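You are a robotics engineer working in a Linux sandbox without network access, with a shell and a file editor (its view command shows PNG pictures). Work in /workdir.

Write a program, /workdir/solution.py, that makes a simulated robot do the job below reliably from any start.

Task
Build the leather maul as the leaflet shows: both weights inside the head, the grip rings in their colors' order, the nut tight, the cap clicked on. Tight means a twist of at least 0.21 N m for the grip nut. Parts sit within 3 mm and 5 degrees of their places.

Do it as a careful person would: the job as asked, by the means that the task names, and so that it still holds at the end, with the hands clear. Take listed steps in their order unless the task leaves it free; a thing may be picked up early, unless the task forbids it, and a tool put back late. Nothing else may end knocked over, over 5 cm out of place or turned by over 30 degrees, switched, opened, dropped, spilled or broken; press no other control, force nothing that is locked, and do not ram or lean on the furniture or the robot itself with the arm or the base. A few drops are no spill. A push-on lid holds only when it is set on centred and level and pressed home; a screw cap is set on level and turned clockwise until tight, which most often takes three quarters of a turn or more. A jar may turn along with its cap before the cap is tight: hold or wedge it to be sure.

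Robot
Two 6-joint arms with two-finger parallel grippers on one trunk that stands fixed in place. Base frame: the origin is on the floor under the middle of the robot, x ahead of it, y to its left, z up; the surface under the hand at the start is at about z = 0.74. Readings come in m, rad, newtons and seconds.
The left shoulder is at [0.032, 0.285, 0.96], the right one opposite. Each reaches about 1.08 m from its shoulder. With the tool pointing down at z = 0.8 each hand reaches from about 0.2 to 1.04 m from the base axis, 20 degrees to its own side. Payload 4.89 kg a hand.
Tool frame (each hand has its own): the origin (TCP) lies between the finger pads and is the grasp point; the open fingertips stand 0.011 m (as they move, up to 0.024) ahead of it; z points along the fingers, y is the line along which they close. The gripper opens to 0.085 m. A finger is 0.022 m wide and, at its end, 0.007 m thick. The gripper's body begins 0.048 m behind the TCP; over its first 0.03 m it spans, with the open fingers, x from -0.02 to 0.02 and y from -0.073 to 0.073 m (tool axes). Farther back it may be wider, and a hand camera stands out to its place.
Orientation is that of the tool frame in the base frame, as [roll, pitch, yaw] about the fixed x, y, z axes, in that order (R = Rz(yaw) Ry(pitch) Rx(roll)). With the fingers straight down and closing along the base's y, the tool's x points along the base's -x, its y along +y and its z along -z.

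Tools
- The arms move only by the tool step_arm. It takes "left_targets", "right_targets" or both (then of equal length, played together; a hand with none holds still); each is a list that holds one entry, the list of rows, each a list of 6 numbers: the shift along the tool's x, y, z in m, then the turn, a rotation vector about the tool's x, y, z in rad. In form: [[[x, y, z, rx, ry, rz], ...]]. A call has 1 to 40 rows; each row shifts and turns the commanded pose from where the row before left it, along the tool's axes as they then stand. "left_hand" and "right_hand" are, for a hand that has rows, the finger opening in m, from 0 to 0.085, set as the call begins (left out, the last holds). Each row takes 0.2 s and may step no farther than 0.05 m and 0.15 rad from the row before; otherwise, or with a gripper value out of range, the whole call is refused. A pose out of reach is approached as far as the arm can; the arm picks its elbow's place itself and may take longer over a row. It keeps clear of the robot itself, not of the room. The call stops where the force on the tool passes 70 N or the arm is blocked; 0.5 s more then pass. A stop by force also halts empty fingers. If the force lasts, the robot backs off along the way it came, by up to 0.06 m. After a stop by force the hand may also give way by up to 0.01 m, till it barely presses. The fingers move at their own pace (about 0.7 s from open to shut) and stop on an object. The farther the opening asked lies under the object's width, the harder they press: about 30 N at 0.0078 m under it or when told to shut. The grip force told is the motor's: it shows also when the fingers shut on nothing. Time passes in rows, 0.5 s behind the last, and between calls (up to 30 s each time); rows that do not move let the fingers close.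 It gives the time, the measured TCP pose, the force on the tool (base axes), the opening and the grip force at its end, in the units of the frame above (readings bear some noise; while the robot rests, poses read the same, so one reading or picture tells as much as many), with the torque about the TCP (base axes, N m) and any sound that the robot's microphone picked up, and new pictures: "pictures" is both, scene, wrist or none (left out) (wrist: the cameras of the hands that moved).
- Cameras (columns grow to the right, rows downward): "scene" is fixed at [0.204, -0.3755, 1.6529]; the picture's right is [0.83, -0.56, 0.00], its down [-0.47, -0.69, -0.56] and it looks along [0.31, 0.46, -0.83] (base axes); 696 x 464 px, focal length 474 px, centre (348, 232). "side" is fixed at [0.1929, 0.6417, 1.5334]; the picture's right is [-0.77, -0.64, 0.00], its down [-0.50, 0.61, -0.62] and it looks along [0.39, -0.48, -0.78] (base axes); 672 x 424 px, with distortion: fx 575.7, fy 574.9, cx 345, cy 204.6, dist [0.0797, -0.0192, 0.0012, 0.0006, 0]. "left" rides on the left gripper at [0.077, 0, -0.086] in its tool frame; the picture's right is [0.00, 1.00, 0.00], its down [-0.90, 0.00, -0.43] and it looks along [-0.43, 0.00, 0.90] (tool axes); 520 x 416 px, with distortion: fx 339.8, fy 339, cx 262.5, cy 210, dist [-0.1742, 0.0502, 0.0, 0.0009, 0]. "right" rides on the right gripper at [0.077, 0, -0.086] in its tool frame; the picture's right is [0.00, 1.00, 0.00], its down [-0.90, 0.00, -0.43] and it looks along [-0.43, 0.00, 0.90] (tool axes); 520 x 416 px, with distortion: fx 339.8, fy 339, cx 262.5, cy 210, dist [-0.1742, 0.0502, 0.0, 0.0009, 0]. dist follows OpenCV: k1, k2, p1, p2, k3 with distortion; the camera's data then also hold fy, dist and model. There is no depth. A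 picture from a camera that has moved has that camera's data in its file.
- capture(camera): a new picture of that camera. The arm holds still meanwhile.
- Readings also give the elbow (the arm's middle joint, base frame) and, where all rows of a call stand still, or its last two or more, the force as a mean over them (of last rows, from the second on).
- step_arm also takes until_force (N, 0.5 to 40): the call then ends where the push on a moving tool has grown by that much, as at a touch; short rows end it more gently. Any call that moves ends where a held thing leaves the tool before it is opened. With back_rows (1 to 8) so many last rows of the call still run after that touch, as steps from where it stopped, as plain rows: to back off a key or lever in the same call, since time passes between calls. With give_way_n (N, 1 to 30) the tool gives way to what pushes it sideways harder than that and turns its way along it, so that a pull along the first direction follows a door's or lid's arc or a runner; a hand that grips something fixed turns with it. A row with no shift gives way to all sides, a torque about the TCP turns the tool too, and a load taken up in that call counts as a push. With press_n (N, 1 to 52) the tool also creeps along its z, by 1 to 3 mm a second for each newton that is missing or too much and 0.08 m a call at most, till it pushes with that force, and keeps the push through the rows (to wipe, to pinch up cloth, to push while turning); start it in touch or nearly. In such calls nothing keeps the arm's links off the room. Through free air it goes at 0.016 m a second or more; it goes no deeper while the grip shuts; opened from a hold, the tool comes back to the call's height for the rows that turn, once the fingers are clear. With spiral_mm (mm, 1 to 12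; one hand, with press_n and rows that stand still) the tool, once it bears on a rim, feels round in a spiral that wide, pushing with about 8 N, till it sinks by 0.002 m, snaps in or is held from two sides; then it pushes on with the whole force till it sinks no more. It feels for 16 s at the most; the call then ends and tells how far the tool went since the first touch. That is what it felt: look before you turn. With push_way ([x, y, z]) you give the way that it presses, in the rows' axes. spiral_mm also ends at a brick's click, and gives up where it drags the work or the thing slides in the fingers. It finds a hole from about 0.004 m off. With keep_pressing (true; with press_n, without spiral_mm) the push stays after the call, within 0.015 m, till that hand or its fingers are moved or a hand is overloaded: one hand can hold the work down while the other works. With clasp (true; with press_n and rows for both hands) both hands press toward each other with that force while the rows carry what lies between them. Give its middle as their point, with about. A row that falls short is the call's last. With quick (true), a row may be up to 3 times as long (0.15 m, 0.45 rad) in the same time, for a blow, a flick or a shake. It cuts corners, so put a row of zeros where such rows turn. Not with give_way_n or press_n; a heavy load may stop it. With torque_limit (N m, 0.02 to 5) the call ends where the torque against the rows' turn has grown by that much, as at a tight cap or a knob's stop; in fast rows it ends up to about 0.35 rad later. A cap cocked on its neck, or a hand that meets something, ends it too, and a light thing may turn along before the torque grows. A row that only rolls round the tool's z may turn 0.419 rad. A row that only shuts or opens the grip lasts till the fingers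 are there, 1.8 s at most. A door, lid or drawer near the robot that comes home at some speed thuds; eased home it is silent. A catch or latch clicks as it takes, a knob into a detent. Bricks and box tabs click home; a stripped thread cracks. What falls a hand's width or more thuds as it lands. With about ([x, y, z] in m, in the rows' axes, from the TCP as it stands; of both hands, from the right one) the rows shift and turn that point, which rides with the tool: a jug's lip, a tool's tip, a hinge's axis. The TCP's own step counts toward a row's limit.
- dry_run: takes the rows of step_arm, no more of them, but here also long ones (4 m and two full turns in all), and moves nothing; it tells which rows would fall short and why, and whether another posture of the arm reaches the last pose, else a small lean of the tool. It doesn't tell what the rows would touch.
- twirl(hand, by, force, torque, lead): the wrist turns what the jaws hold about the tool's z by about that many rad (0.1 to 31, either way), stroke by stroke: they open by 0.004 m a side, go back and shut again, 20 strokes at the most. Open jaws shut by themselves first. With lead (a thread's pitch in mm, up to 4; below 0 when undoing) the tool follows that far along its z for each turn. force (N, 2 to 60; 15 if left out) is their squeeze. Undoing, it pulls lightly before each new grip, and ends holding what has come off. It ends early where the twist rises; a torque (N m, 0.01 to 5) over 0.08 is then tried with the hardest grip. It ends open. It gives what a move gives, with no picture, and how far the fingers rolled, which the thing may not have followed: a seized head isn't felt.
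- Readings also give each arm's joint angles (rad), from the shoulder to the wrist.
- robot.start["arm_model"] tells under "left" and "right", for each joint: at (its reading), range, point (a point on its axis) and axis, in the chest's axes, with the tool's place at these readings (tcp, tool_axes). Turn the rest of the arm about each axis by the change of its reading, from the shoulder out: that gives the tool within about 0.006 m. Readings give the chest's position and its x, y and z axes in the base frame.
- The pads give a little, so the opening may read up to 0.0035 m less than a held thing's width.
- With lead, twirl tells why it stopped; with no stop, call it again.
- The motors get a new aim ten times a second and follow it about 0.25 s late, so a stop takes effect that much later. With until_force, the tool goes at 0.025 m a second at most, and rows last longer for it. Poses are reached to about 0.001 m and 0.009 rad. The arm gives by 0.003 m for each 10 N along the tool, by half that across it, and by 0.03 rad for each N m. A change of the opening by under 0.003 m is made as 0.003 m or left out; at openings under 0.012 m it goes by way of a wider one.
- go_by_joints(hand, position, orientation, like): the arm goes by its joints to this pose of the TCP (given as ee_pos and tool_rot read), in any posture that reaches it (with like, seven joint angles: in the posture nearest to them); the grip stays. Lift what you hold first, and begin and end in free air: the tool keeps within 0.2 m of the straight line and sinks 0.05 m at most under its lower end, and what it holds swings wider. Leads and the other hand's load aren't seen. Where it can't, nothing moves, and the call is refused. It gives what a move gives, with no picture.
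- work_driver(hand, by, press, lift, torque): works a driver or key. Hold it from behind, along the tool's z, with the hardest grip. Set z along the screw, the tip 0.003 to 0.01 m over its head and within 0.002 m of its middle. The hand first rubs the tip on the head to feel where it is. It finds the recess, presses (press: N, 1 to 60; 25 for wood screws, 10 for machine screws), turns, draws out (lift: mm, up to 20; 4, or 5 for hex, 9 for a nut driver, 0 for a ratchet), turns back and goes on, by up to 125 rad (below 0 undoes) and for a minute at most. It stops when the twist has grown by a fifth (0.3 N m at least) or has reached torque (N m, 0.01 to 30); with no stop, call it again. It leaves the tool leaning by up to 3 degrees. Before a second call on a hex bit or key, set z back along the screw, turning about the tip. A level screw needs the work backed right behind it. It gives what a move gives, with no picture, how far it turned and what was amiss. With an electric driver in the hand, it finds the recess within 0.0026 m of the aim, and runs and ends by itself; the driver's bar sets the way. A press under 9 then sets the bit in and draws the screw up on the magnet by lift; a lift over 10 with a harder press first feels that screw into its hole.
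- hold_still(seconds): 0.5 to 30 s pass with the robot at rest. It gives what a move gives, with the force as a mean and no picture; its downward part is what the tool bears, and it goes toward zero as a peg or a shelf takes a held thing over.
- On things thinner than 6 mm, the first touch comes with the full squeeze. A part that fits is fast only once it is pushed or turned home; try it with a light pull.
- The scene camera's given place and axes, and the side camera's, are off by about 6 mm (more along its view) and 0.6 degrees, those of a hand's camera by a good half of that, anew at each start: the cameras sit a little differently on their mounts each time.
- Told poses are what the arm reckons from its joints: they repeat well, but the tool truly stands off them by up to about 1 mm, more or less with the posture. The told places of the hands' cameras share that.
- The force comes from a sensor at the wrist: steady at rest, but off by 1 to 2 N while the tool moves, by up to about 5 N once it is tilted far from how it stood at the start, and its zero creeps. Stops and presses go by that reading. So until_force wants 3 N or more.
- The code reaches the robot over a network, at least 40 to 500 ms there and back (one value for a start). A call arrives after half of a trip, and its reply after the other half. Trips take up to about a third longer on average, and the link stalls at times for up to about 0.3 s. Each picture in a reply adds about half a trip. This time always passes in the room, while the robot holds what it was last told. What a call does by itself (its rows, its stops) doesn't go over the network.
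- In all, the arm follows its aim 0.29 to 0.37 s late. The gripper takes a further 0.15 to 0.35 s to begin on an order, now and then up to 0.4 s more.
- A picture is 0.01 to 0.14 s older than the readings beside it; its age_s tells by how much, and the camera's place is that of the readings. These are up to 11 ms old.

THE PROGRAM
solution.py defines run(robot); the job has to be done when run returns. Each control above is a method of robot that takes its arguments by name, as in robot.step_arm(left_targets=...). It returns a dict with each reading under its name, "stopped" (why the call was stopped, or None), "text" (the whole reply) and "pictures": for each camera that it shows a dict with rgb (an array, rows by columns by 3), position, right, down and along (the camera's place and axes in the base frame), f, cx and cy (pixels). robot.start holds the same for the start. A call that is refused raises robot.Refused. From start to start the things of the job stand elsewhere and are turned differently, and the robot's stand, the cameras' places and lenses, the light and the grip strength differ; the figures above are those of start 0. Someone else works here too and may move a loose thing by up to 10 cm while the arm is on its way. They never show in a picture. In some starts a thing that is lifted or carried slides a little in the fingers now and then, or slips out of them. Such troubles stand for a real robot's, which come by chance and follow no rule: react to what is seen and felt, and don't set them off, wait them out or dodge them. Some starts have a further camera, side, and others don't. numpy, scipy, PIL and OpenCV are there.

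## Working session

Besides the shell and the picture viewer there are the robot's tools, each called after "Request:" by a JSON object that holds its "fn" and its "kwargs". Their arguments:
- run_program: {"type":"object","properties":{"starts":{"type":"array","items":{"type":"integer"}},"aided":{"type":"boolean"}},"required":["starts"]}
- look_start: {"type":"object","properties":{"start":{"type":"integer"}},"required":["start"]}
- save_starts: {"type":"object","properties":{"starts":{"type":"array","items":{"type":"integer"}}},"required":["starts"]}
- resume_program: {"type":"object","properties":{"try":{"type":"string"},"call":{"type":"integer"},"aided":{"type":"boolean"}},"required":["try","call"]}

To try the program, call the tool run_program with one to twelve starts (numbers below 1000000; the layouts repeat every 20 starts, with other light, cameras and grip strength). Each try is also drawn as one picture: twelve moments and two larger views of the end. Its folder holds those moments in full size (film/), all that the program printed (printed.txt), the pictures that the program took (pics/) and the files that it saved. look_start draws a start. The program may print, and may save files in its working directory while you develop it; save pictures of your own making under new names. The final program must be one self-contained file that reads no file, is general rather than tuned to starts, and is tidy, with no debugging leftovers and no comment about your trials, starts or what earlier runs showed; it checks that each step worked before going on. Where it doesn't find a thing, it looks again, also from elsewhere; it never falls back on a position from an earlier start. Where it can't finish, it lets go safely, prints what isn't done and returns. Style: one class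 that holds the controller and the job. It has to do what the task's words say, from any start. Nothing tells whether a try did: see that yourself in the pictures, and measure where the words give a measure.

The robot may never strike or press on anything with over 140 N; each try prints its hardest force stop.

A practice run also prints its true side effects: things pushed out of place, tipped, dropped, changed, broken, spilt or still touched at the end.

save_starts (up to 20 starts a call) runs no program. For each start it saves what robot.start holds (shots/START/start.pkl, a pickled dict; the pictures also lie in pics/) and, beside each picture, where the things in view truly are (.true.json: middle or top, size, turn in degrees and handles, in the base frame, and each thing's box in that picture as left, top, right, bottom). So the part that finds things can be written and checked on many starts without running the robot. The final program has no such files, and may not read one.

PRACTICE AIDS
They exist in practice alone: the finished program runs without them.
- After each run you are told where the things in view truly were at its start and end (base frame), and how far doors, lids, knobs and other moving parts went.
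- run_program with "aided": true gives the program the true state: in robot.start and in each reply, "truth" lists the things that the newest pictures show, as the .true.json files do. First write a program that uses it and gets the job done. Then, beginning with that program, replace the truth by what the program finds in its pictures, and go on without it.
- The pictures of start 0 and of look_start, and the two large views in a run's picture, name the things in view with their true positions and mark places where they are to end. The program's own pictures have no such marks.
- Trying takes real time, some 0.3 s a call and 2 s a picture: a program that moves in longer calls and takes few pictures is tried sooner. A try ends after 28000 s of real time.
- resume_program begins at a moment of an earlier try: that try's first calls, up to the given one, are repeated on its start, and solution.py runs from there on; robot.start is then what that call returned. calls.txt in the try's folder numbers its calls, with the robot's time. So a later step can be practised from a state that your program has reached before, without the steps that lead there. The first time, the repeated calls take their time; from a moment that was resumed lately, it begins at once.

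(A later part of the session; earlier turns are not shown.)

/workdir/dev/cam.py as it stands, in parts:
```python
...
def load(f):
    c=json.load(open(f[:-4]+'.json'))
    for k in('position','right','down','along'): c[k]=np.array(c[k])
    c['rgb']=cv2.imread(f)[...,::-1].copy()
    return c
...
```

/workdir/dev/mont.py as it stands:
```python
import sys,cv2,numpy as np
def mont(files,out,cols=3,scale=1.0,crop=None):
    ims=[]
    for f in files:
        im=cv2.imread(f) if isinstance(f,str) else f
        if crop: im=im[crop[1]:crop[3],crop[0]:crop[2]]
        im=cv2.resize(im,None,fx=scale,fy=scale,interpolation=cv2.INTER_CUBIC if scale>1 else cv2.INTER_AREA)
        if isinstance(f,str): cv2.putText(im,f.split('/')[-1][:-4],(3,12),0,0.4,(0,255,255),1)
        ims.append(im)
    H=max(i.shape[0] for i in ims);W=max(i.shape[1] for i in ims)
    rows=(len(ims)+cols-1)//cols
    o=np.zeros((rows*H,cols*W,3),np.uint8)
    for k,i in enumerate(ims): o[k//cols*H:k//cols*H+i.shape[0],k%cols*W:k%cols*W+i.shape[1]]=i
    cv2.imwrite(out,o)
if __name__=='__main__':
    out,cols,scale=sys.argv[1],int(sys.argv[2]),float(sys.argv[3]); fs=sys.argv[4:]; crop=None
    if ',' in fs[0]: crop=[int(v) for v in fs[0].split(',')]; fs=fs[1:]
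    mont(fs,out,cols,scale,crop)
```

```bash
cd /workdir; grep -n -A12 "===== brown ring" runs/010_start0/log.txt | tail -14 | cut -c1-220; echo; grep -n -A12 "===== black ring" runs/010_start3/log.txt | head -14 | cut -c1-220; echo; sed -n 14,40p runs/010_start16/log.txt | cut -c1-240; grep -n -B5 -A3 "now \[-0.3 -0.4 14.7\|now \[-0.5 -0.4 14.7\|now \[-0.2 -0.1 15.5\|15.5\] tilt 1" runs/010_start*/log.txt | cut -c1-200
```

```text
--
135:===== brown ring
136-gap 0.0256
137-276.5 over right [ 0.6587  0.0727  0.8359 -0.0016  0.002 ] F [-0.2, -0.5, -0.1] T [0.08, -0.04, 0.0] op 0.049 0.0 
138-282.2 grip right [0.6572 0.073  0.7776 0.0036 0.002 ] F [0.1, -0.2, 0.0] T [0.05, 0.01, 0.0] op 0.0 23.9 
139-285.3 carried right [ 4.9410e-01 -7.2200e-02  1.0309e+00  3.6000e-03 -1.0000e-03] F [0.3, 0.0, -0.3] T [0.02, 0.05, -0.01] op 0.0 23.9 
140-286.7 tip right [ 0.4958 -0.0712  1.0053 -0.0056  0.002 ] F [-0.6, 0.2, -1.0] T [-0.01, -0.09, 0.01] op 0.0 24.3 
141-288.1 on right [ 0.4962 -0.0713  0.9973 -0.0056  0.002 ] F [-0.1, -0.2, 1.3] T [-0.01, 0.04, -0.01] op 0.0 20.5 stopped in row 4 (right hand): the force on the tool changed by as much as was asked; the commanded pose
142-short by 62.1
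143-290.1 open right [ 0.4961 -0.0713  0.9974 -0.0056  0.002 ] F [-0.6, 0.3, -0.2] T [-0.03, -0.08, -0.01] op 0.0461 0.1 
144-291.0 up right [ 0.4956 -0.0713  1.0283 -0.0056  0.002 ] F [-0.1, 0.0, -0.9] T [0.02, 0.01, -0.01] op 0.0461 0.0 
145-[([0.495, -0.072, 0.863], 0), ([0.495, -0.072, 0.85], 0), ([0.728, 0.029, 0.759], 0)] seat 0.9166
146-===== black ring
147-gap 0.0393

57:===== black ring
58-gap 0.0216
59-138.6 over right [ 0.6906 -0.0197  0.8374 -0.0016  0.002 ] F [-0.6, -0.6, -0.3] T [0.08, -0.08, 0.03] op 0.0484 0.2 
60-143.2 grip right [ 0.6911 -0.0198  0.778   0.0046 -0.004 ] F [-0.9, -0.7, 0.2] T [0.08, -0.13, 0.02] op 0.0 13.8 
61-145.9 carried right [ 0.6055  0.0751  1.032  -0.0026  0.    ] F [-0.4, -0.7, 0.0] T [0.11, -0.08, 0.02] op 0.0 13.6 
62-147.2 tip right [ 6.0570e-01  7.6200e-02  1.0058e+00 -2.6000e-03  1.0000e-03] F [-0.4, -1.1, -0.2] T [0.15, -0.06, 0.04] op 0.0 14.0 
63-148.7 on right [ 0.6053  0.0762  0.9977 -0.0016 -0.002 ] F [-0.4, -0.5, 1.5] T [0.04, -0.04, 0.03] op 0.0 10.2 stopped in row 4 (right hand): the force on the tool changed by as much as was asked; the commanded pose n
64-short by 67.7
65-150.4 open right [ 0.6053  0.0761  0.9976 -0.0016 -0.002 ] F [-0.1, -0.8, 0.0] T [0.09, -0.01, 0.03] op 0.046 0.1 
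66-151.3 up right [ 0.6058  0.0761  1.029  -0.0016 -0.002 ] F [-0.2, -0.6, 0.0] T [0.06, -0.03, 0.01] op 0.046 0.1 
67-[([0.605, 0.076, 0.863], 0), ([0.758, 0.017, 0.759], 0), ([0.593, -0.2, 0.759], 0)] seat 0.8367
68-===== brown ring
69-gap 0.0296
--

52.2 up left [ 0.5677 -0.1     1.0296 -2.3485  0.925 ] F [0.6, -2.3, 0.0] T [0.18, 0.03, 0.23] op 0.0418 0.1 
[([0.577, -0.091, 0.863], 0), ([0.577, -0.092, 0.77], 0), ([0.609, 0.096, 0.762], 0)] seat 0.77
===== weight
gap 0.017
56.2 over left [ 0.6171  0.0847  0.8367 -1.0477  0.925 ] F [0.6, -1.5, 0.2] T [0.1, 0.07, -0.03] op 0.045 0.1 
61.5 grip left [ 0.6151  0.0853  0.7772 -1.05    0.92  ] F [0.9, -1.3, 0.1] T [0.11, 0.11, 0.04] op 0.0291 43.7 
64.7 carried left [ 0.6156  0.0849  0.9897 -1.0514  0.916 ] F [1.1, -1.6, -0.5] T [0.2, 0.15, 0.03] op 0.0 33.0 stopped in row 6 (left hand): the held thing left the tool; the commanded pose is now the measured one
LOST
[{'name': 'maul weight', 'centre': [0.577, -0.092, 0.77], 'size': [0.03, 0.03, 0.02], 'yaw': 159.0, 'tilt': 0, 'foot_top_z': [0.76, 0.78]}, {'name': 'maul weight', 'centre': [0.607, 0.094, 0.762], 'size': [0.03, 0.03, 0.02], 'yaw': -161.0, 
===== weight
gap 0.0169
70.7 over left [ 0.6144  0.0831  0.8371 -1.0491  0.921 ] F [1.0, -1.2, 0.0] T [0.09, 0.09, 0.02] op 0.044 0.1 
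75.3 grip left [ 0.6133  0.0837  0.7774 -1.0438  0.922 ] F [1.2, -2.0, 0.5] T [0.11, 0.09, 0.01] op 0.0291 45.0 
80.6 carried left [ 0.4618 -0.2052  1.0319 -2.3595  0.927 ] F [1.3, -1.7, -0.3] T [0.09, 0.17, 0.23] op 0.0291 44.7 
in hand [-5.   0.  18.9] now [-5.8 -0.  18.8] tilt 0
82.9 tip left [ 0.5682 -0.0988  1.0043 -2.3579  0.924 ] F [1.4, -2.0, -0.7] T [0.13, 0.13, 0.28] op 0.0291 45.1 
85.9 on left [ 0.5687 -0.0997  0.9496 -2.3551  0.925 ] F [1.1, -1.9, 0.5] T [0.03, 0.22, 0.23] op 0.0291 45.1 
88.4 down left [ 0.5684 -0.1002  0.8204 -2.3533  0.925 ] F [0.5, -1.8, -0.2] T [0.08, 0.1, 0.2] op 0.0291 45.1 
89.8 end left [ 0.5688 -0.0995  0.8063 -2.3531  0.925 ] F [0.8, -2.5, -0.2] T [0.05, 0.09, 0.18] op 0.0291 45.2 
short by 0.9
91.3 open left [ 0.5688 -0.0995  0.8063 -2.3551  0.925 ] F [1.1, -1.5, 0.3] T [0.09, 0.11, 0.21] op 0.0425 0.0 
93.1 up left [ 0.5682 -0.1     1.0296 -2.3539  0.924 ] F [0.7, -2.5, -0.3] T [0.23, 0.03, 0.26] op 0.0425 0.2 
[([0.577, -0.091, 0.863], 0), ([0.577, -0.091, 0.77], 0), ([0.577, -0.091, 0.79], 0)] seat 0.79
===== head
gap 0.0551
97.0 over left [ 0.6871  0.2531  0.8649 -1.0449  0.927 ] F [1.1, -1.3, -0.2] T [0.12, 0.1, 0.03] op 0.0698 0.1 
102.2 grip left [ 0.6859  0.252   0.8061 -1.0539  0.925 ] F [1.0, -1.6, 0.3] T [0.08, 0.09, 0.02] op 0.0536 44.5 
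runs/010_start13/log.txt-156-===== black ring
runs/010_start13/log.txt-157-gap 0.0393
runs/010_start13/log.txt-158-354.5 over right [ 0.6912 -0.223   0.8374  0.0096  0.007 ] F [0.3, 0.2, -0.4] T [-0.02, 0.03, 0.02] op 0.0492 0.1 
runs/010_start13/log.txt-159-360.2 grip right [ 6.909e-01 -2.239e-01  7.772e-01  6.000e-04  7.000e-03] F [0.2, 0.5, 0.4] T [-0.07, 0.02, 0.0] op 0.0333 33.3 
runs/010_start13/log.txt-160-363.8 carried right [ 0.6206  0.0342  1.0295 -0.0016 -0.005 ] F [-0.3, 0.1, -0.8] T [0.0, -0.06, 0.0] op 0.0327 33.9 
runs/010_start13/log.txt:161:in hand [-0.2  0.  18.2] now [-0.3 -0.1 15.5] tilt 1
runs/010_start13/log.txt-162-365.7 tip right [ 6.2050e-01  3.1600e-02  1.0027e+00 -1.6000e-03 -1.0000e-03] F [-0.4, 0.3, -0.4] T [-0.05, -0.06, 0.01] op 0.0327 34.0 
runs/010_start13/log.txt-163-369.2 on right [ 0.6206  0.0317  0.9467 -0.0016 -0.003 ] F [0.2, 0.5, 2.1] T [0.01, 0.02, 0.01] op 0.0327 34.0 
runs/010_start13/log.txt-164-370.4 end right [ 0.6207  0.0317  0.9467 -0.0016  0.005 ] F [0.3, 0.2, 3.1] T [0.07, -0.02, 0.01] op 0.0327 33.5 
--
runs/010_start16/log.txt-77-===== brown ring
runs/010_start16/log.txt-78-gap 0.0288
runs/010_start16/log.txt-79-172.3 over right [ 0.5797 -0.4093  0.8397 -0.0016 -0.002 ] F [0.0, -0.6, 0.5] T [0.09, -0.01, 0.02] op 0.0465 0.1 
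runs/010_start16/log.txt-80-177.5 grip right [ 0.5787 -0.408   0.7771  0.0036  0.    ] F [-0.3, -0.2, 1.7] T [0.03, -0.04, 0.01] op 0.0329 44.9 
runs/010_start16/log.txt-81-181.2 carried right [ 0.5765 -0.0906  1.0307  0.0036 -0.    ] F [0.9, -0.7, 0.6] T [0.09, 0.12, 0.01] op 0.0329 43.9 
runs/010_start16/log.txt:82:in hand [-0.3  0.  18.1] now [-0.5 -0.4 14.7] tilt 0
runs/010_start16/log.txt-83-182.5 tip right [ 0.5766 -0.0911  1.0014 -0.0056  0.    ] F [0.3, 0.0, 0.5] T [0.01, 0.05, 0.01] op 0.0329 43.8 
runs/010_start16/log.txt-84-185.7 on right [ 0.577  -0.0918  0.9453  0.0036  0.002 ] F [-0.2, 0.2, 1.6] T [-0.03, 0.04, 0.02] op 0.0329 44.3 
runs/010_start16/log.txt-85-187.2 end right [ 0.5765 -0.0909  0.9274 -0.0056  0.    ] F [-0.5, -0.1, 1.5] T [-0.09, -0.02, 0.01] op 0.0329 43.7 
```

View /workdir/runs/010_start16/film.png

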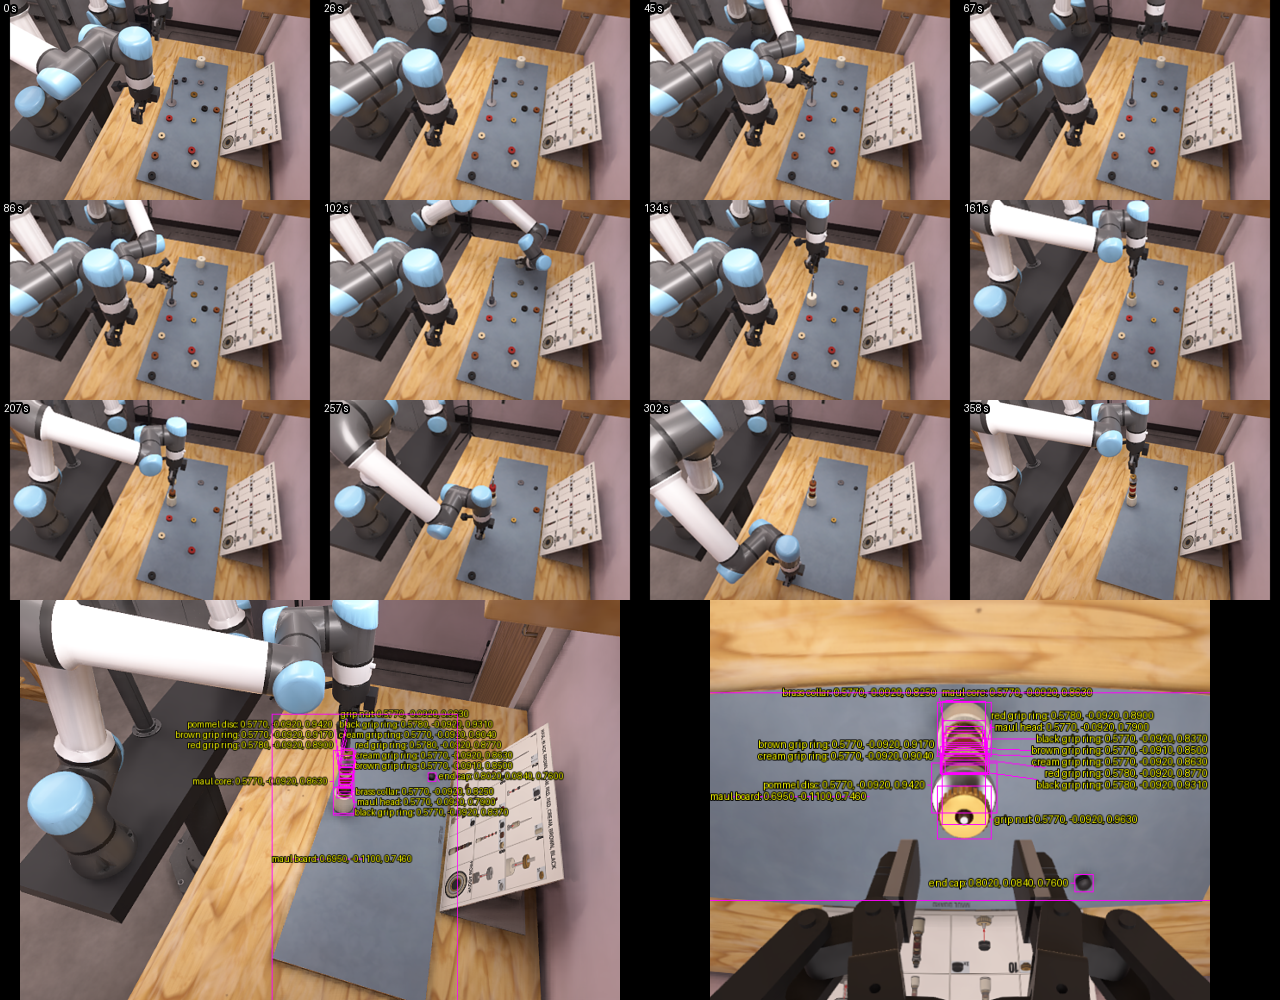

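```bash
cd /workdir; python3 dev/mont.py tmp/a.png 4 0.75 runs/010_start{0,2,3,8,9,10,11,12,13,16}/shot001.png runs/010_start{3,12}/shot004.png
python3 - <<'E'
import json,sys
sys.path.insert(0,'dev')
from mont import mont
for s,tags in ((0,'brown'),(3,'black')):
    sh=json.load(open(f'runs/010_start{s}/shots.json'))
    for i,x in enumerate(sh):
        if x['tag'].startswith('near') and tags in x['tag']: print(s,i,x['tag'],x['time'],[(t['name'],t['centre']) for t in x['truth'] if tags in t['name']])
sh=json.load(open(f'runs/010_start2/shots.json'))
mont([f'runs/010_start2/shot{i:03d}.png' for i,x in enumerate(sh) if x['tag'].startswith('held')][:12],'tmp/b.png',4,0.75)
print(sh[7]['cam'])
E
```

```text
0 21 near brown ring 159.5 [('brown grip ring', [0.58, -0.229, 0.759]), ('brown grip ring', [0.657, 0.073, 0.759])]
0 36 near brown ring 276.5 [('brown grip ring', [0.495, -0.072, 0.85]), ('brown grip ring', [0.657, 0.073, 0.759])]
3 18 near black ring 138.6 [('black grip ring', [0.691, -0.02, 0.759]), ('black grip ring', [0.593, -0.2, 0.759])]
3 39 near black ring 285.7 [('black grip ring', [0.758, 0.017, 0.759]), ('black grip ring', [0.593, -0.2, 0.759])]
{'position': [0.7243, 0.0424, 1.1444], 'right': [-0.864, 0.5034, 0.0008], 'down': [0.4453, 0.7651, -0.4651], 'along': [-0.2347, -0.4014, -0.8853], 'f': 339.8, 'cx': 262.5, 'cy': 210.0, 'fy': 339.0, 'dist': [-0.1742, 0.0502, 0.0, 0.0009, 0.0], 'model': 'radial', 'age_s': 0.068}
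```

View /workdir/tmp/a.png

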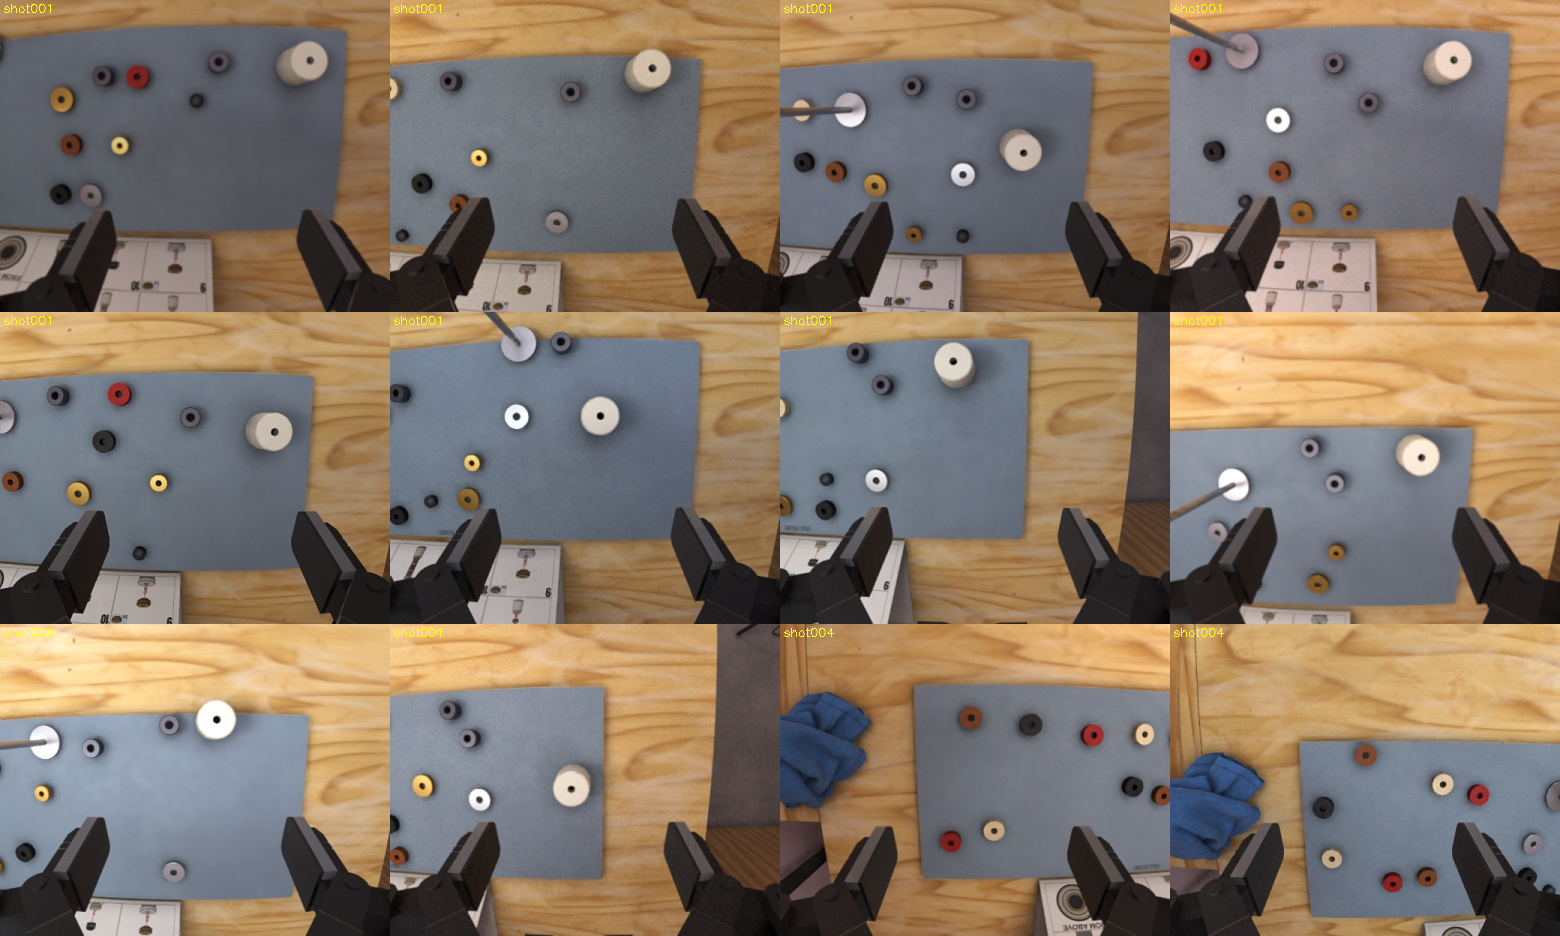

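View /workdir/tmp/b.png

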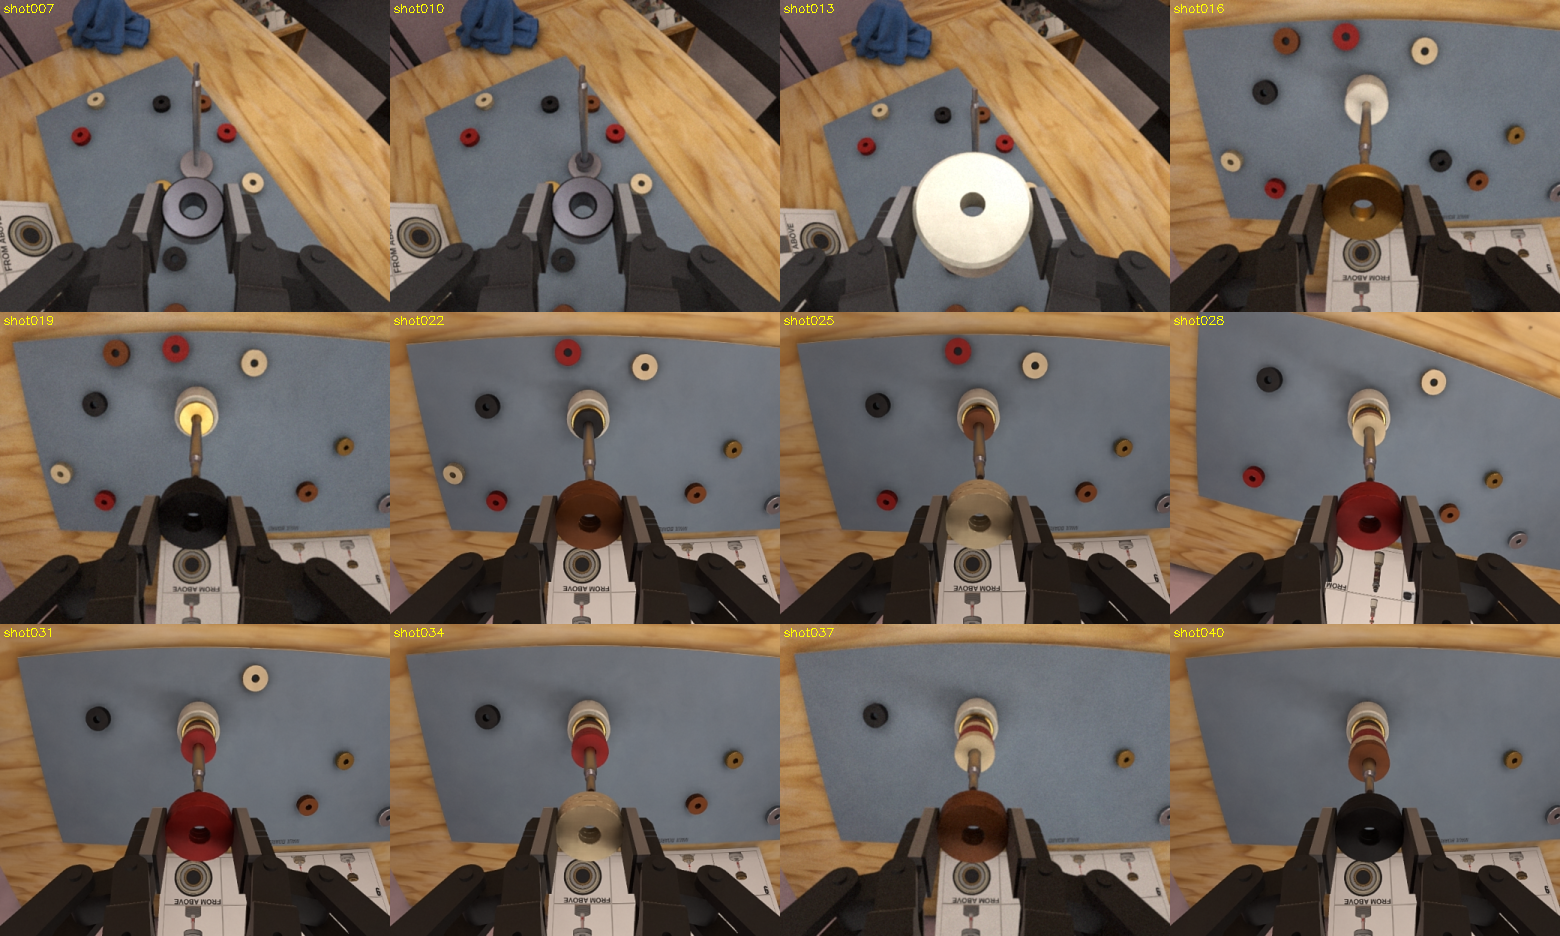

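```bash
cd /workdir; python3 - <<'E'
import json,sys,glob,numpy as np
sys.path.insert(0,'dev')
from mont import mont
from scipy.spatial.transform import Rotation as R
d=[];L=set()
for f in sorted(glob.glob('runs/010_start*/shots.json')):
    for x in json.load(open(f)):
        c=x['cam'];A=R.from_euler('xyz',x['rot']).as_matrix()
        d.append(A.T@(np.array(c['position'])-x['pos'])); L.add((c['f'],c['fy'],c['cx'],c['cy'],tuple(c['dist'])))
d=np.array(d)*1000; print(d.mean(0),d.std(0),np.abs(d-d.mean(0)).max(0)); print(L)
sh=json.load(open('runs/010_start12/shots.json'))
idx=[i for i,x in enumerate(sh) if x['tag'].startswith('held')]
print([(i,sh[i]['tag']) for i in idx])
mont([f'runs/010_start12/shot{i:03d}.png' for i in [idx[k] for k in (0,2,4,5,6,7,-2,-1)]],'tmp/a.png',4,2,[165,150,360,380])
E
python3 dev/mont.py tmp/b.png 3 1 runs/005_start7/pics/0{02_left,09_right,11_right}.png runs/005_start14/pics/00{2,3}_left.png runs/005_start4/pics/011_right.png
```

```text
[ 76.77557664  -0.22352337 -86.25150703] [0.62083649 0.63370467 0.42212446] [1.49340744 1.52180952 1.1491987 ]
{(339.8, 339.0, 262.5, 210.0, (-0.1742, 0.0502, 0.0, 0.0009, 0.0))}
[(7, 'held weight'), (10, 'held weight'), (13, 'held head'), (16, 'held collar'), (19, 'held collar'), (22, 'held black ring'), (25, 'held brown ring'), (28, 'held cream ring'), (31, 'held red ring'), (34, 'held red ring'), (37, 'held cream ring'), (40, 'held brown ring'), (43, 'held black ring'), (46, 'held pommel'), (49, 'held nut')]
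```

View /workdir/tmp/a.png

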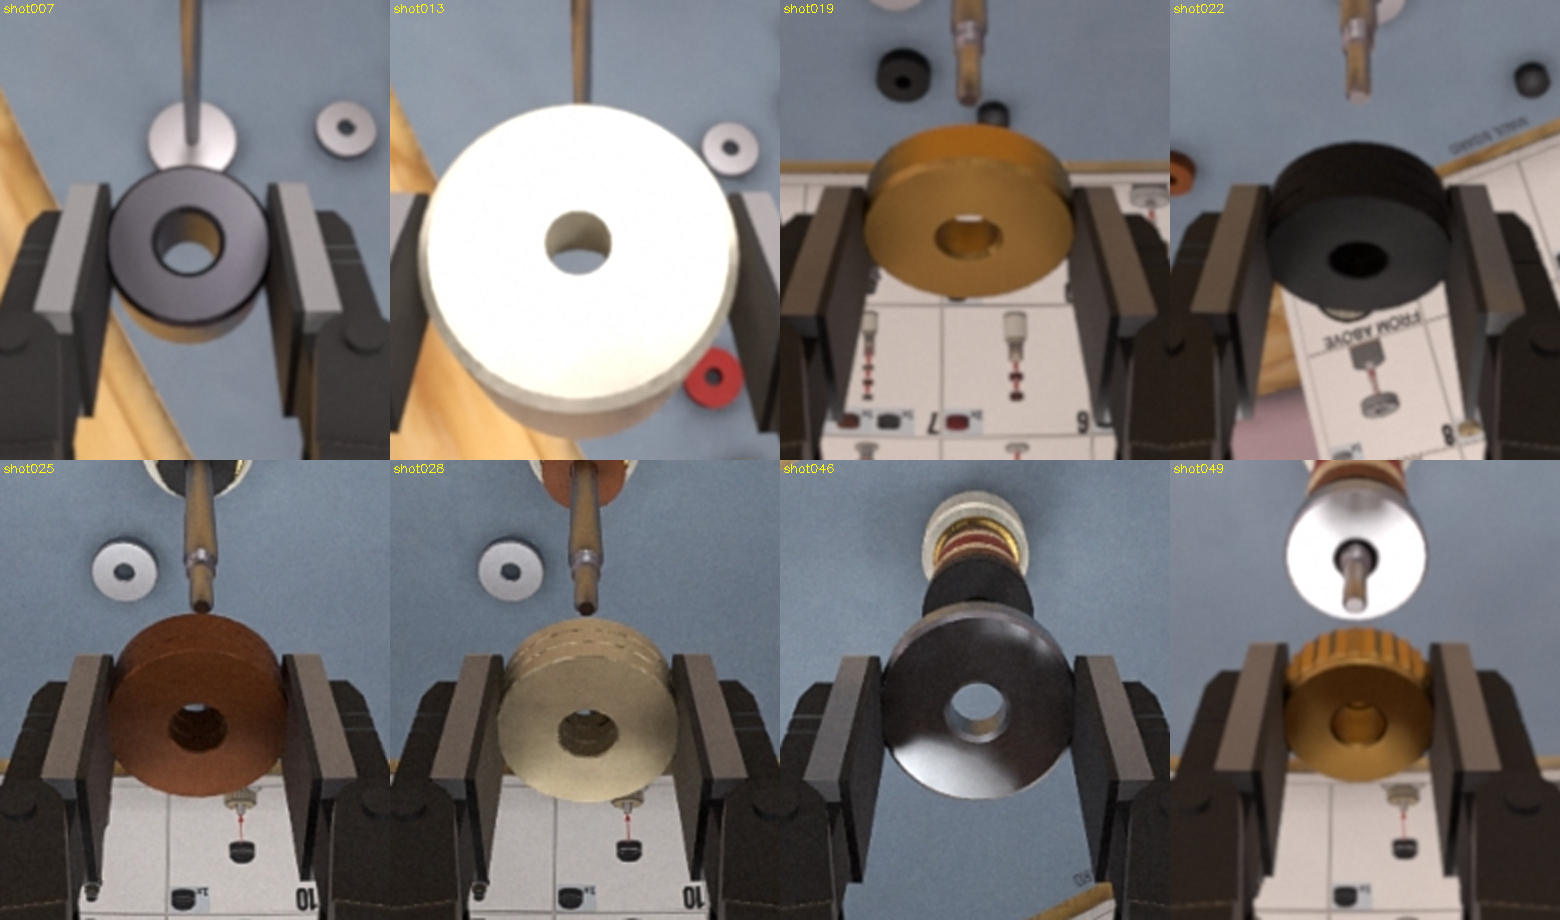

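View /workdir/tmp/b.png

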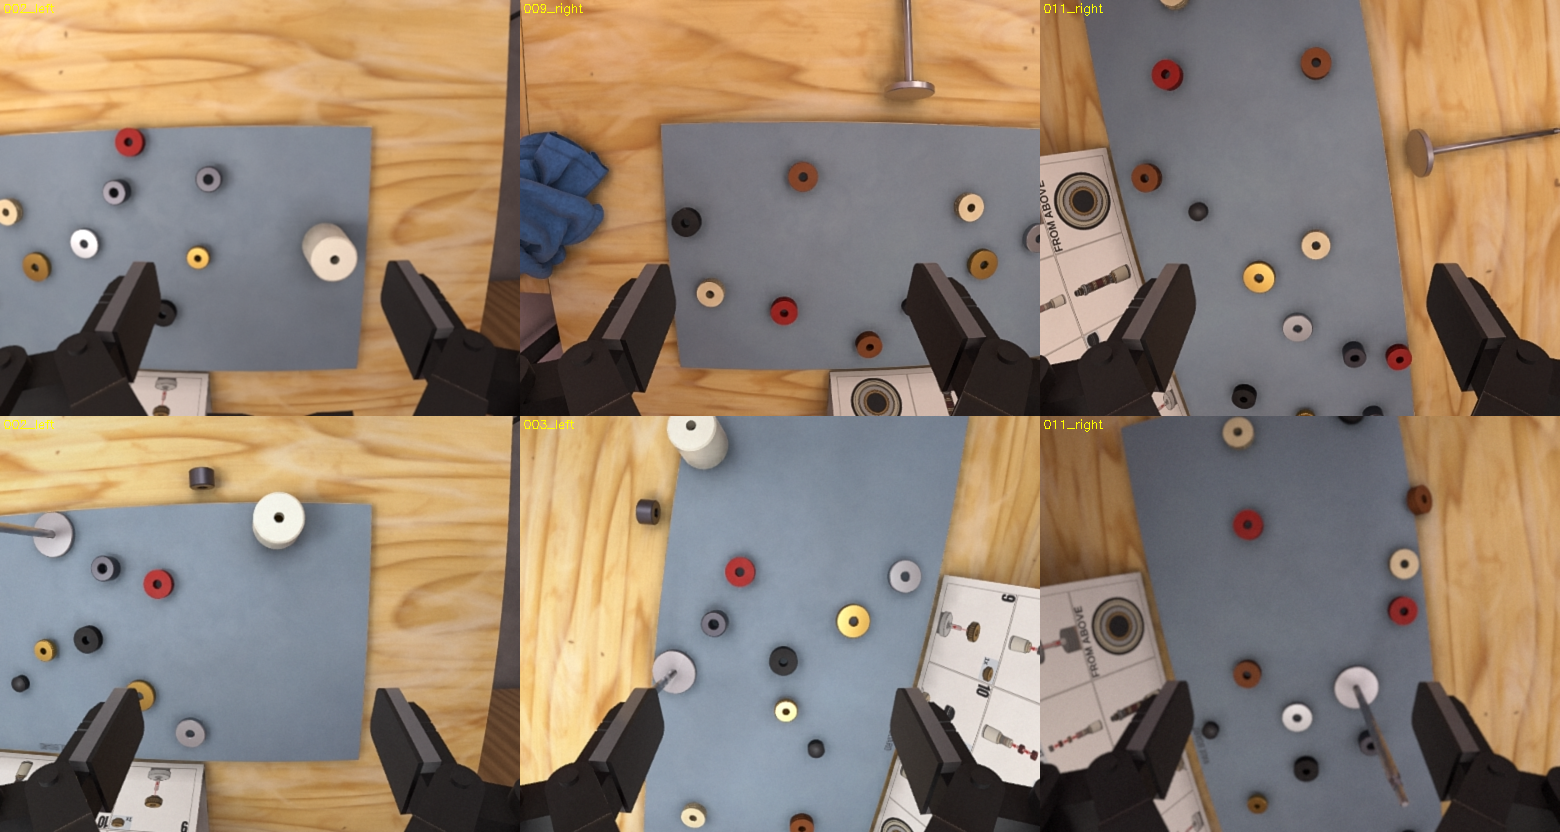

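```bash
cd /workdir; python3 - <<'E'
import json,sys,glob,pickle,numpy as np
from scipy.spatial.transform import Rotation as R
np.set_printoptions(precision=2,suppress=True,linewidth=150)
for n in range(8):
    s=pickle.load(open(f'shots/{n}/start.pkl','rb'))
    o=[]
    for h in('left','right'):
        c=s['pictures'][h];A=R.from_euler('xyz',s[h+'_tool_rot']).as_matrix()
        C=np.array([c['right'],c['down'],c['along']]).T
        o+=[A.T@(np.array(c['position'])-s[h+'_ee_pos'])*1000,np.degrees(R.from_matrix(A.T@C).as_rotvec())]
    print(n,*o,list(s['pictures']),s['pictures']['left']['f'],s['pictures']['scene']['f'])
print([k for k in s])
# repeatability of read pose vs camera pose over one run
sh=json.load(open('runs/010_start2/shots.json'))
for x in sh[15:30]:
    c=x['cam'];A=R.from_euler('xyz',x['rot']).as_matrix();C=np.array([c['right'],c['down'],c['along']]).T
    print(x['tag'],x['hand'],A.T@(np.array(c['position'])-x['pos'])*1000,np.degrees(R.from_matrix(A.T@C).as_rotvec()))
E
sed -n 1,30p runs/009_start1/log.txt | cut -c1-150
```

```text
0 [ 77.1   -0.53 -86.8 ] [-20.11 -19.95  88.43] [ 77.1   -0.83 -85.9 ] [-20.11 -20.02  88.39] ['scene', 'right', 'left', 'side'] 339.8 473.5
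1 [ 77.43  -0.58 -86.65] [-19.83 -20.08  88.33] [ 76.8   -1.18 -85.9 ] [-19.88 -20.06  88.3 ] ['scene', 'right', 'left', 'side'] 339.8 614.5
2 [ 76.97  -0.78 -86.75] [-19.97 -19.96  88.32] [ 75.6   -1.19 -86.  ] [-19.96 -19.9   88.33] ['scene', 'right', 'left', 'side'] 339.8 603.3
3 [ 76.3    0.06 -86.6 ] [-19.97 -20.01  88.4 ] [ 76.     1.13 -86.  ] [-19.99 -20.    88.3 ] ['scene', 'right', 'left', 'side'] 339.8 602.0
4 [ 76.23  -0.98 -86.75] [-20.03 -19.93  88.43] [ 75.53  -0.22 -86.15] [-20.01 -19.96  88.55] ['scene', 'right', 'left', 'side'] 339.8 637.4
5 [ 77.23   0.54 -86.56] [-19.92 -19.91  88.42] [ 77.7    0.47 -86.1 ] [-19.86 -19.93  88.33] ['scene', 'right', 'left', 'side'] 339.8 608.0
6 [ 77.1   -0.17 -86.4 ] [-19.98 -19.99  88.33] [ 76.93  -1.16 -86.05] [-19.93 -19.98  88.29] ['scene', 'right', 'left', 'side'] 339.8 549.1
7 [ 76.1    0.27 -86.2 ] [-20.13 -19.91  88.47] [ 76.6    0.79 -86.  ] [-20.12 -19.97  88.45] ['scene', 'right', 'left', 'side'] 339.8 563.2
['stopped', 'text', 'time', 'left_ee_pos', 'left_tool_rot', 'left_force', 'left_wrist_torque', 'left_opening', 'left_finger_force', 'left_joint angles', 'left_elbow', 'right_ee_pos', 'right_tool_rot', 'right_force', 'right_wrist_torque', 'right_opening', 'right_finger_force', 'right_joint angles', 'right_elbow', 'chest position', 'chest axes', 'pictures', 'arm_model']
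near collar left [ 76.7   -0.56 -86.43] [-19.94 -19.91  88.29]
held collar left [ 76.77  -1.01 -87.25] [-19.91 -19.93  88.37]
after collar left [ 76.28  -1.09 -87.02] [-19.95 -19.82  88.45]
near black ring left [ 76.73  -0.58 -87.02] [-20.   -19.89  88.53]
held black ring left [ 76.67  -0.56 -86.55] [-19.93 -19.97  88.36]
after black ring left [ 76.47  -0.74 -87.15] [-20.01 -19.92  88.37]
near brown ring right [ 75.68  -0.91 -86.05] [-19.96 -19.94  88.44]
held brown ring right [ 75.57  -1.12 -85.5 ] [-19.99 -19.83  88.4 ]
after brown ring right [ 75.55  -0.81 -85.8 ] [-20.02 -19.92  88.39]
near cream ring right [ 76.17  -0.84 -85.59] [-19.98 -20.01  88.33]
held cream ring right [ 75.77  -0.94 -85.85] [-19.99 -19.91  88.39]
after cream ring right [ 75.97  -0.65 -85.95] [-19.97 -19.9   88.41]
near red ring right [ 77.13  -1.12 -85.7 ] [-20.08 -19.95  88.43]
held red ring right [ 76.21  -1.2  -85.88] [-19.98 -19.87  88.32]
after red ring right [ 75.73  -1.18 -85.98] [-19.97 -19.87  88.41]
gap 0.009836553740754412 (np.float64(0.009836553740754412), array([0.32768997, 0.90890495, 0.        , 2.13580004, 3.83167555,
       0.84828868, 2.55872005]))
345.6 pre right [ 0.4866 -0.013   0.792  -1.9172  1.012 ] F [-1.2, -1.7, 1.0] T [-0.07, -0.04, 0.04] op 0.0729 0.1 
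349.0 at right [ 0.5085  0.0417  0.7732 -1.9162  1.011 ] F [-1.8, -3.6, 1.0] T [0.06, -0.08, 0.05] op 0.0729 0.0 
351.3 hold right [ 0.5083  0.042   0.7737 -1.9199  1.013 ] F [-1.3, -2.2, 1.2] T [-0.06, -0.04, 0.04] op 0.0556 43.3 
capture keys ['stopped', 'text', 'taken', 'truth', 'pictures'] taken
held [('core', [0.512, 0.051, 0.863], -178.0, 0), ('head', [0.512, 0.052, 0.79], 82.0, 0), ('pommel', [0.512, 0.051, 0.942], -65.0, 0), ('nut', [0.512
354.9 nut left [ 0.5092  0.0511  0.9843 -0.0016  0.004 ] F [0.5, -1.5, 0.2] T [0.21, 0.08, 0.03] op 0.04 0.0 
357.3 back left [5.0920e-01 5.1400e-02 9.8440e-01 2.4466e+00 1.0000e-03] F [0.0, -0.8, -0.2] T [0.13, 0.01, -0.01] op 0.0359 0.1 
363.2 turn left [ 0.5117  0.0515  0.979   2.9376 -0.    ] F [1.1, -1.2, -0.8] T [0.16, 0.14, -0.01] op 0.0275 15.7 
t [('core', [0.512, 0.051, 0.863], -178.0, 0), ('nut', [0.512, 0.051, 0.962], -20.0, 0)]
368.7 back left [5.1120e-01 5.1600e-02 9.8060e-01 2.4456e+00 2.0000e-03] F [0.9, -1.5, 0.1] T [0.21, 0.12, 0.01] op 0.0367 0.2 
375.1 turn left [ 0.5113  0.0514  0.9773  2.9336 -0.004 ] F [0.6, -1.4, 0.1] T [0.26, -0.03, 0.03] op 0.0273 20.4 
380.3 back left [0.5109 0.0516 0.9786 2.4466 0.005 ] F [0.3, -1.9, 0.0] T [0.28, 0.04, 0.0] op 0.0365 0.0 
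386.0 turn left [5.1110e-01 5.1600e-02 9.7660e-01 2.9356e+00 1.0000e-03] F [0.4, -1.1, -1.0] T [0.25, 0.05, 0.04] op 0.0273 21.0 
390.3 back left [0.5114 0.0513 0.9781 2.4486 0.004 ] F [0.1, -0.8, -0.7] T [0.12, 0.02, 0.0] op 0.0365 0.0 
396.2 turn left [5.1060e-01 5.2000e-02 9.7530e-01 2.9376e+00 2.0000e-03] F [0.8, -1.7, -0.7] T [0.36, 0.1, 0.03] op 0.0267 20.9 
400.4 back left [0.5108 0.0517 0.9766 2.4466 0.003 ] F [1.1, -1.0, -0.6] T [0.15, 0.15, 0.0] op 0.0365 0.0 
406.7 turn left [5.1070e-01 5.2100e-02 9.7460e-01 2.9356e+00 2.0000e-03] F [1.3, -0.5, -2.6] T [0.11, 0.09, 0.02] op 0.0273 20.9 
411.9 back left [0.511  0.0518 0.9755 2.4456 0.    ] F [0.5, -0.9, -0.4] T [0.14, 0.08, -0.01] op 0.0365 0.0 
417.9 turn left [ 5.1080e-01  5.1400e-02  9.7360e-01 -3.0736e+00 -2.0000e-03] F [0.0, -0.4, -3.8] T [0.13, -0.03, 0.0] op 0.0273 20.5 
t [('core', [0.512, 0.052, 0.863], -178.0, 0), ('nut', [0.512, 0.052, 0.956], 137.0, 0)]
430.9 snug left [ 0.5115  0.0516  0.9743 -0.6436 -0.002 ] F [1.3, -1.7, 0.4] T [0.19, 0.08, -0.08] op 0.0281 21.1 stopped in row 23 (left hand): the t
t [('core', [0.511, 0.052, 0.863], -178.0, 1), ('nut', [0.51, 0.052, 0.955], -40.0, 1)]
432.5 inc left [ 0.5117  0.0515  0.9743 -0.6666 -0.002 ] F [1.1, -1.4, 0.3] T [0.14, 0.09, 0.1] op 0.0281 42.2 
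   right [0.08, 0.02, -0.02]
433.9 inc left [ 0.5118  0.0514  0.9743 -0.6966 -0.002 ] F [0.0, -1.4, 0.1] T [0.28, -0.1, 0.09] op 0.0281 42.5 
   right [0.13, 0.37, -0.02]
435.2 inc left [ 0.5115  0.0515  0.9743 -0.7316 -0.003 ] F [2.0, -2.1, 0.2] T [0.13, 0.28, 0.11] op 0.0281 42.3 
   right [0.13, -0.38, -0.08]
```

```bash
cd /workdir; python3 - <<'E'
import json,sys,glob,pickle,numpy as np
from scipy.spatial.transform import Rotation as R
np.set_printoptions(precision=2,suppress=True,linewidth=150)
for f in sorted(glob.glob('runs/010_start*/shots.json')):
    sh=json.load(open(f))
    for h in('left','right'):
        d=[];t=[]
        for x in sh:
            if x['hand']!=h: continue
            c=x['cam'];A=R.from_euler('xyz',x['rot']).as_matrix()
            e=np.array(c['position'])-x['pos']-A@[0.077,0,-0.086]
            d.append(e*1000);t.append(A.T@e*1000)
        d=np.array(d);t=np.array(t)
        print(f[5:17],h,len(d),'base',d.mean(0),d.std(0),'tool',t.mean(0),t.std(0))
E
```

```text
010_start0/s left 27 base [-0.29 -0.3   0.5 ] [0.27 0.21 0.23] tool [ 0.21 -0.28 -0.45] [0.27 0.3  0.31]
010_start0/s right 21 base [-0.04 -1.01 -0.07] [0.2  0.18 0.25] tool [ 0.03 -0.92  0.07] [0.37 0.34 0.24]
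010_start10/ left 15 base [ 0.21 -0.4   0.44] [0.23 0.28 0.21] tool [ 0.25 -0.39 -0.28] [0.33 0.31 0.26]
010_start10/ right 33 base [ 0.92 -0.75 -0.03] [0.24 0.2  0.26] tool [-0.9  -0.67  0.02] [0.36 0.33 0.28]
010_start11/ left 16 base [ 0.17 -0.52  0.46] [0.29 0.24 0.2 ] tool [ 0.05 -0.25 -0.5 ] [0.38 0.4  0.27]
010_start11/ right 3 base [ 0.71 -0.36 -0.15] [0.27 0.03 0.04] tool [-0.41 -0.02  0.05] [0.54 0.51 0.13]
010_start12/ left 24 base [-0.48 -0.35  0.59] [0.22 0.24 0.33] tool [ 0.03 -0.26 -0.76] [0.21 0.33 0.34]
010_start12/ right 27 base [-0.06 -1.1  -0.01] [0.24 0.24 0.3 ] tool [-0.08 -0.99 -0.03] [0.46 0.31 0.34]
010_start13/ left 15 base [ 0.3  -0.46  0.39] [0.36 0.16 0.35] tool [ 0.   -0.43 -0.31] [0.47 0.24 0.42]
010_start13/ right 33 base [ 0.78 -0.66 -0.03] [0.24 0.31 0.26] tool [-0.65 -0.61  0.01] [0.47 0.42 0.28]
010_start16/ left 21 base [-0.57  0.22  0.54] [0.23 0.22 0.2 ] tool [ 0.29 -0.27 -0.47] [0.28 0.49 0.33]
010_start16/ right 30 base [-0.98 -0.49 -0.05] [0.16 0.18 0.25] tool [ 0.86 -0.48  0.06] [0.34 0.4  0.27]
010_start2/s left 27 base [ 0.25 -0.62  0.76] [0.24 0.2  0.29] tool [ 0.03 -0.57 -0.6 ] [0.51 0.24 0.44]
010_start2/s right 21 base [ 1.17 -0.78 -0.09] [0.21 0.23 0.22] tool [-1.05 -0.77  0.07] [0.43 0.46 0.23]
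010_start3/s left 21 base [0.68 0.08 0.6 ] [0.34 0.27 0.25] tool [-0.28  0.21 -0.63] [0.52 0.41 0.34]
010_start3/s right 27 base [0.85 0.92 0.01] [0.18 0.24 0.23] tool [-0.9   0.81 -0.03] [0.3  0.3  0.24]
010_start8/s left 27 base [ 0.61 -0.07  0.43] [0.24 0.28 0.4 ] tool [-0.42  0.18 -0.53] [0.35 0.35 0.37]
010_start8/s right 21 base [ 0.83  0.51 -0.06] [0.24 0.21 0.21] tool [-0.75  0.5   0.04] [0.33 0.37 0.21]
010_start9/s left 30 base [0.44 0.44 0.54] [0.15 0.22 0.22] tool [-0.31  0.28 -0.66] [0.26 0.27 0.22]
010_start9/s right 21 base [ 0.19  0.88 -0.02] [0.17 0.13 0.18] tool [-0.22  0.82  0.  ] [0.3  0.21 0.2 ]
```

```bash
cd /workdir; python3 - <<'E'
import json,sys,glob,numpy as np
sys.path.insert(0,'dev')
from mont import mont
import cv2
ims=[]
for s,tag in ((2,'held pommel'),(3,'held pommel'),(9,'held pommel'),(13,'held pommel'),(3,'held nut'),(9,'held nut')):
    sh=json.load(open(f'runs/010_start{s}/shots.json'))
    i=[i for i,x in enumerate(sh) if x['tag']==tag][-1]; ims.append(cv2.imread(f'runs/010_start{s}/shot{i:03d}.png')[190:330,190:340])
sh=json.load(open('runs/009_start1/shots.json')); print([(i,x['tag']) for i,x in enumerate(sh)])
for i,x in enumerate(sh):
    if 'cap' in x['tag'] or 'nutdone' in x['tag']:
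        im=cv2.imread(f'runs/009_start1/shot{i:03d}.png'); 
        y={'near cap':140,'held cap':170}.get(x['tag'],110)
        ims.append(np.clip((im[y:y+140,190:340]/255.)**0.7*255,0,255).astype(np.uint8))
mont(ims,'tmp/a.png',4,2.6)
E
ls runs/002_start0/pics runs/003_start0/pics | head -50
```

```text
[(0, 'hold'), (1, 'nut'), (2, 'nutdone'), (3, 'near cap'), (4, 'held cap'), (5, 'capdone')]
runs/002_start0/pics:
000_left.json
000_left.png
000_right.json
000_right.png
000_scene.json
000_scene.png
000_side.json
000_side.png
001_right.json
001_right.png
002_left.json
002_left.png
003_left.json
003_left.png
004_left.json
004_left.png
006_left.json
006_left.png
007_left.json
007_left.png
011_left.json
011_left.png
014_left.json
014_left.png
018_left.json
018_left.png
022_left.json
022_left.png
026_left.json
026_left.png
030_left.json
030_left.png
035_left.json
035_left.png
035_scene.json
035_scene.png
036_left.json
036_left.png
040_left.json
040_left.png
040_scene.json
040_scene.png

runs/003_start0/pics:
000_left.json
000_left.png
000_right.json
000_right.png
000_scene.json
```

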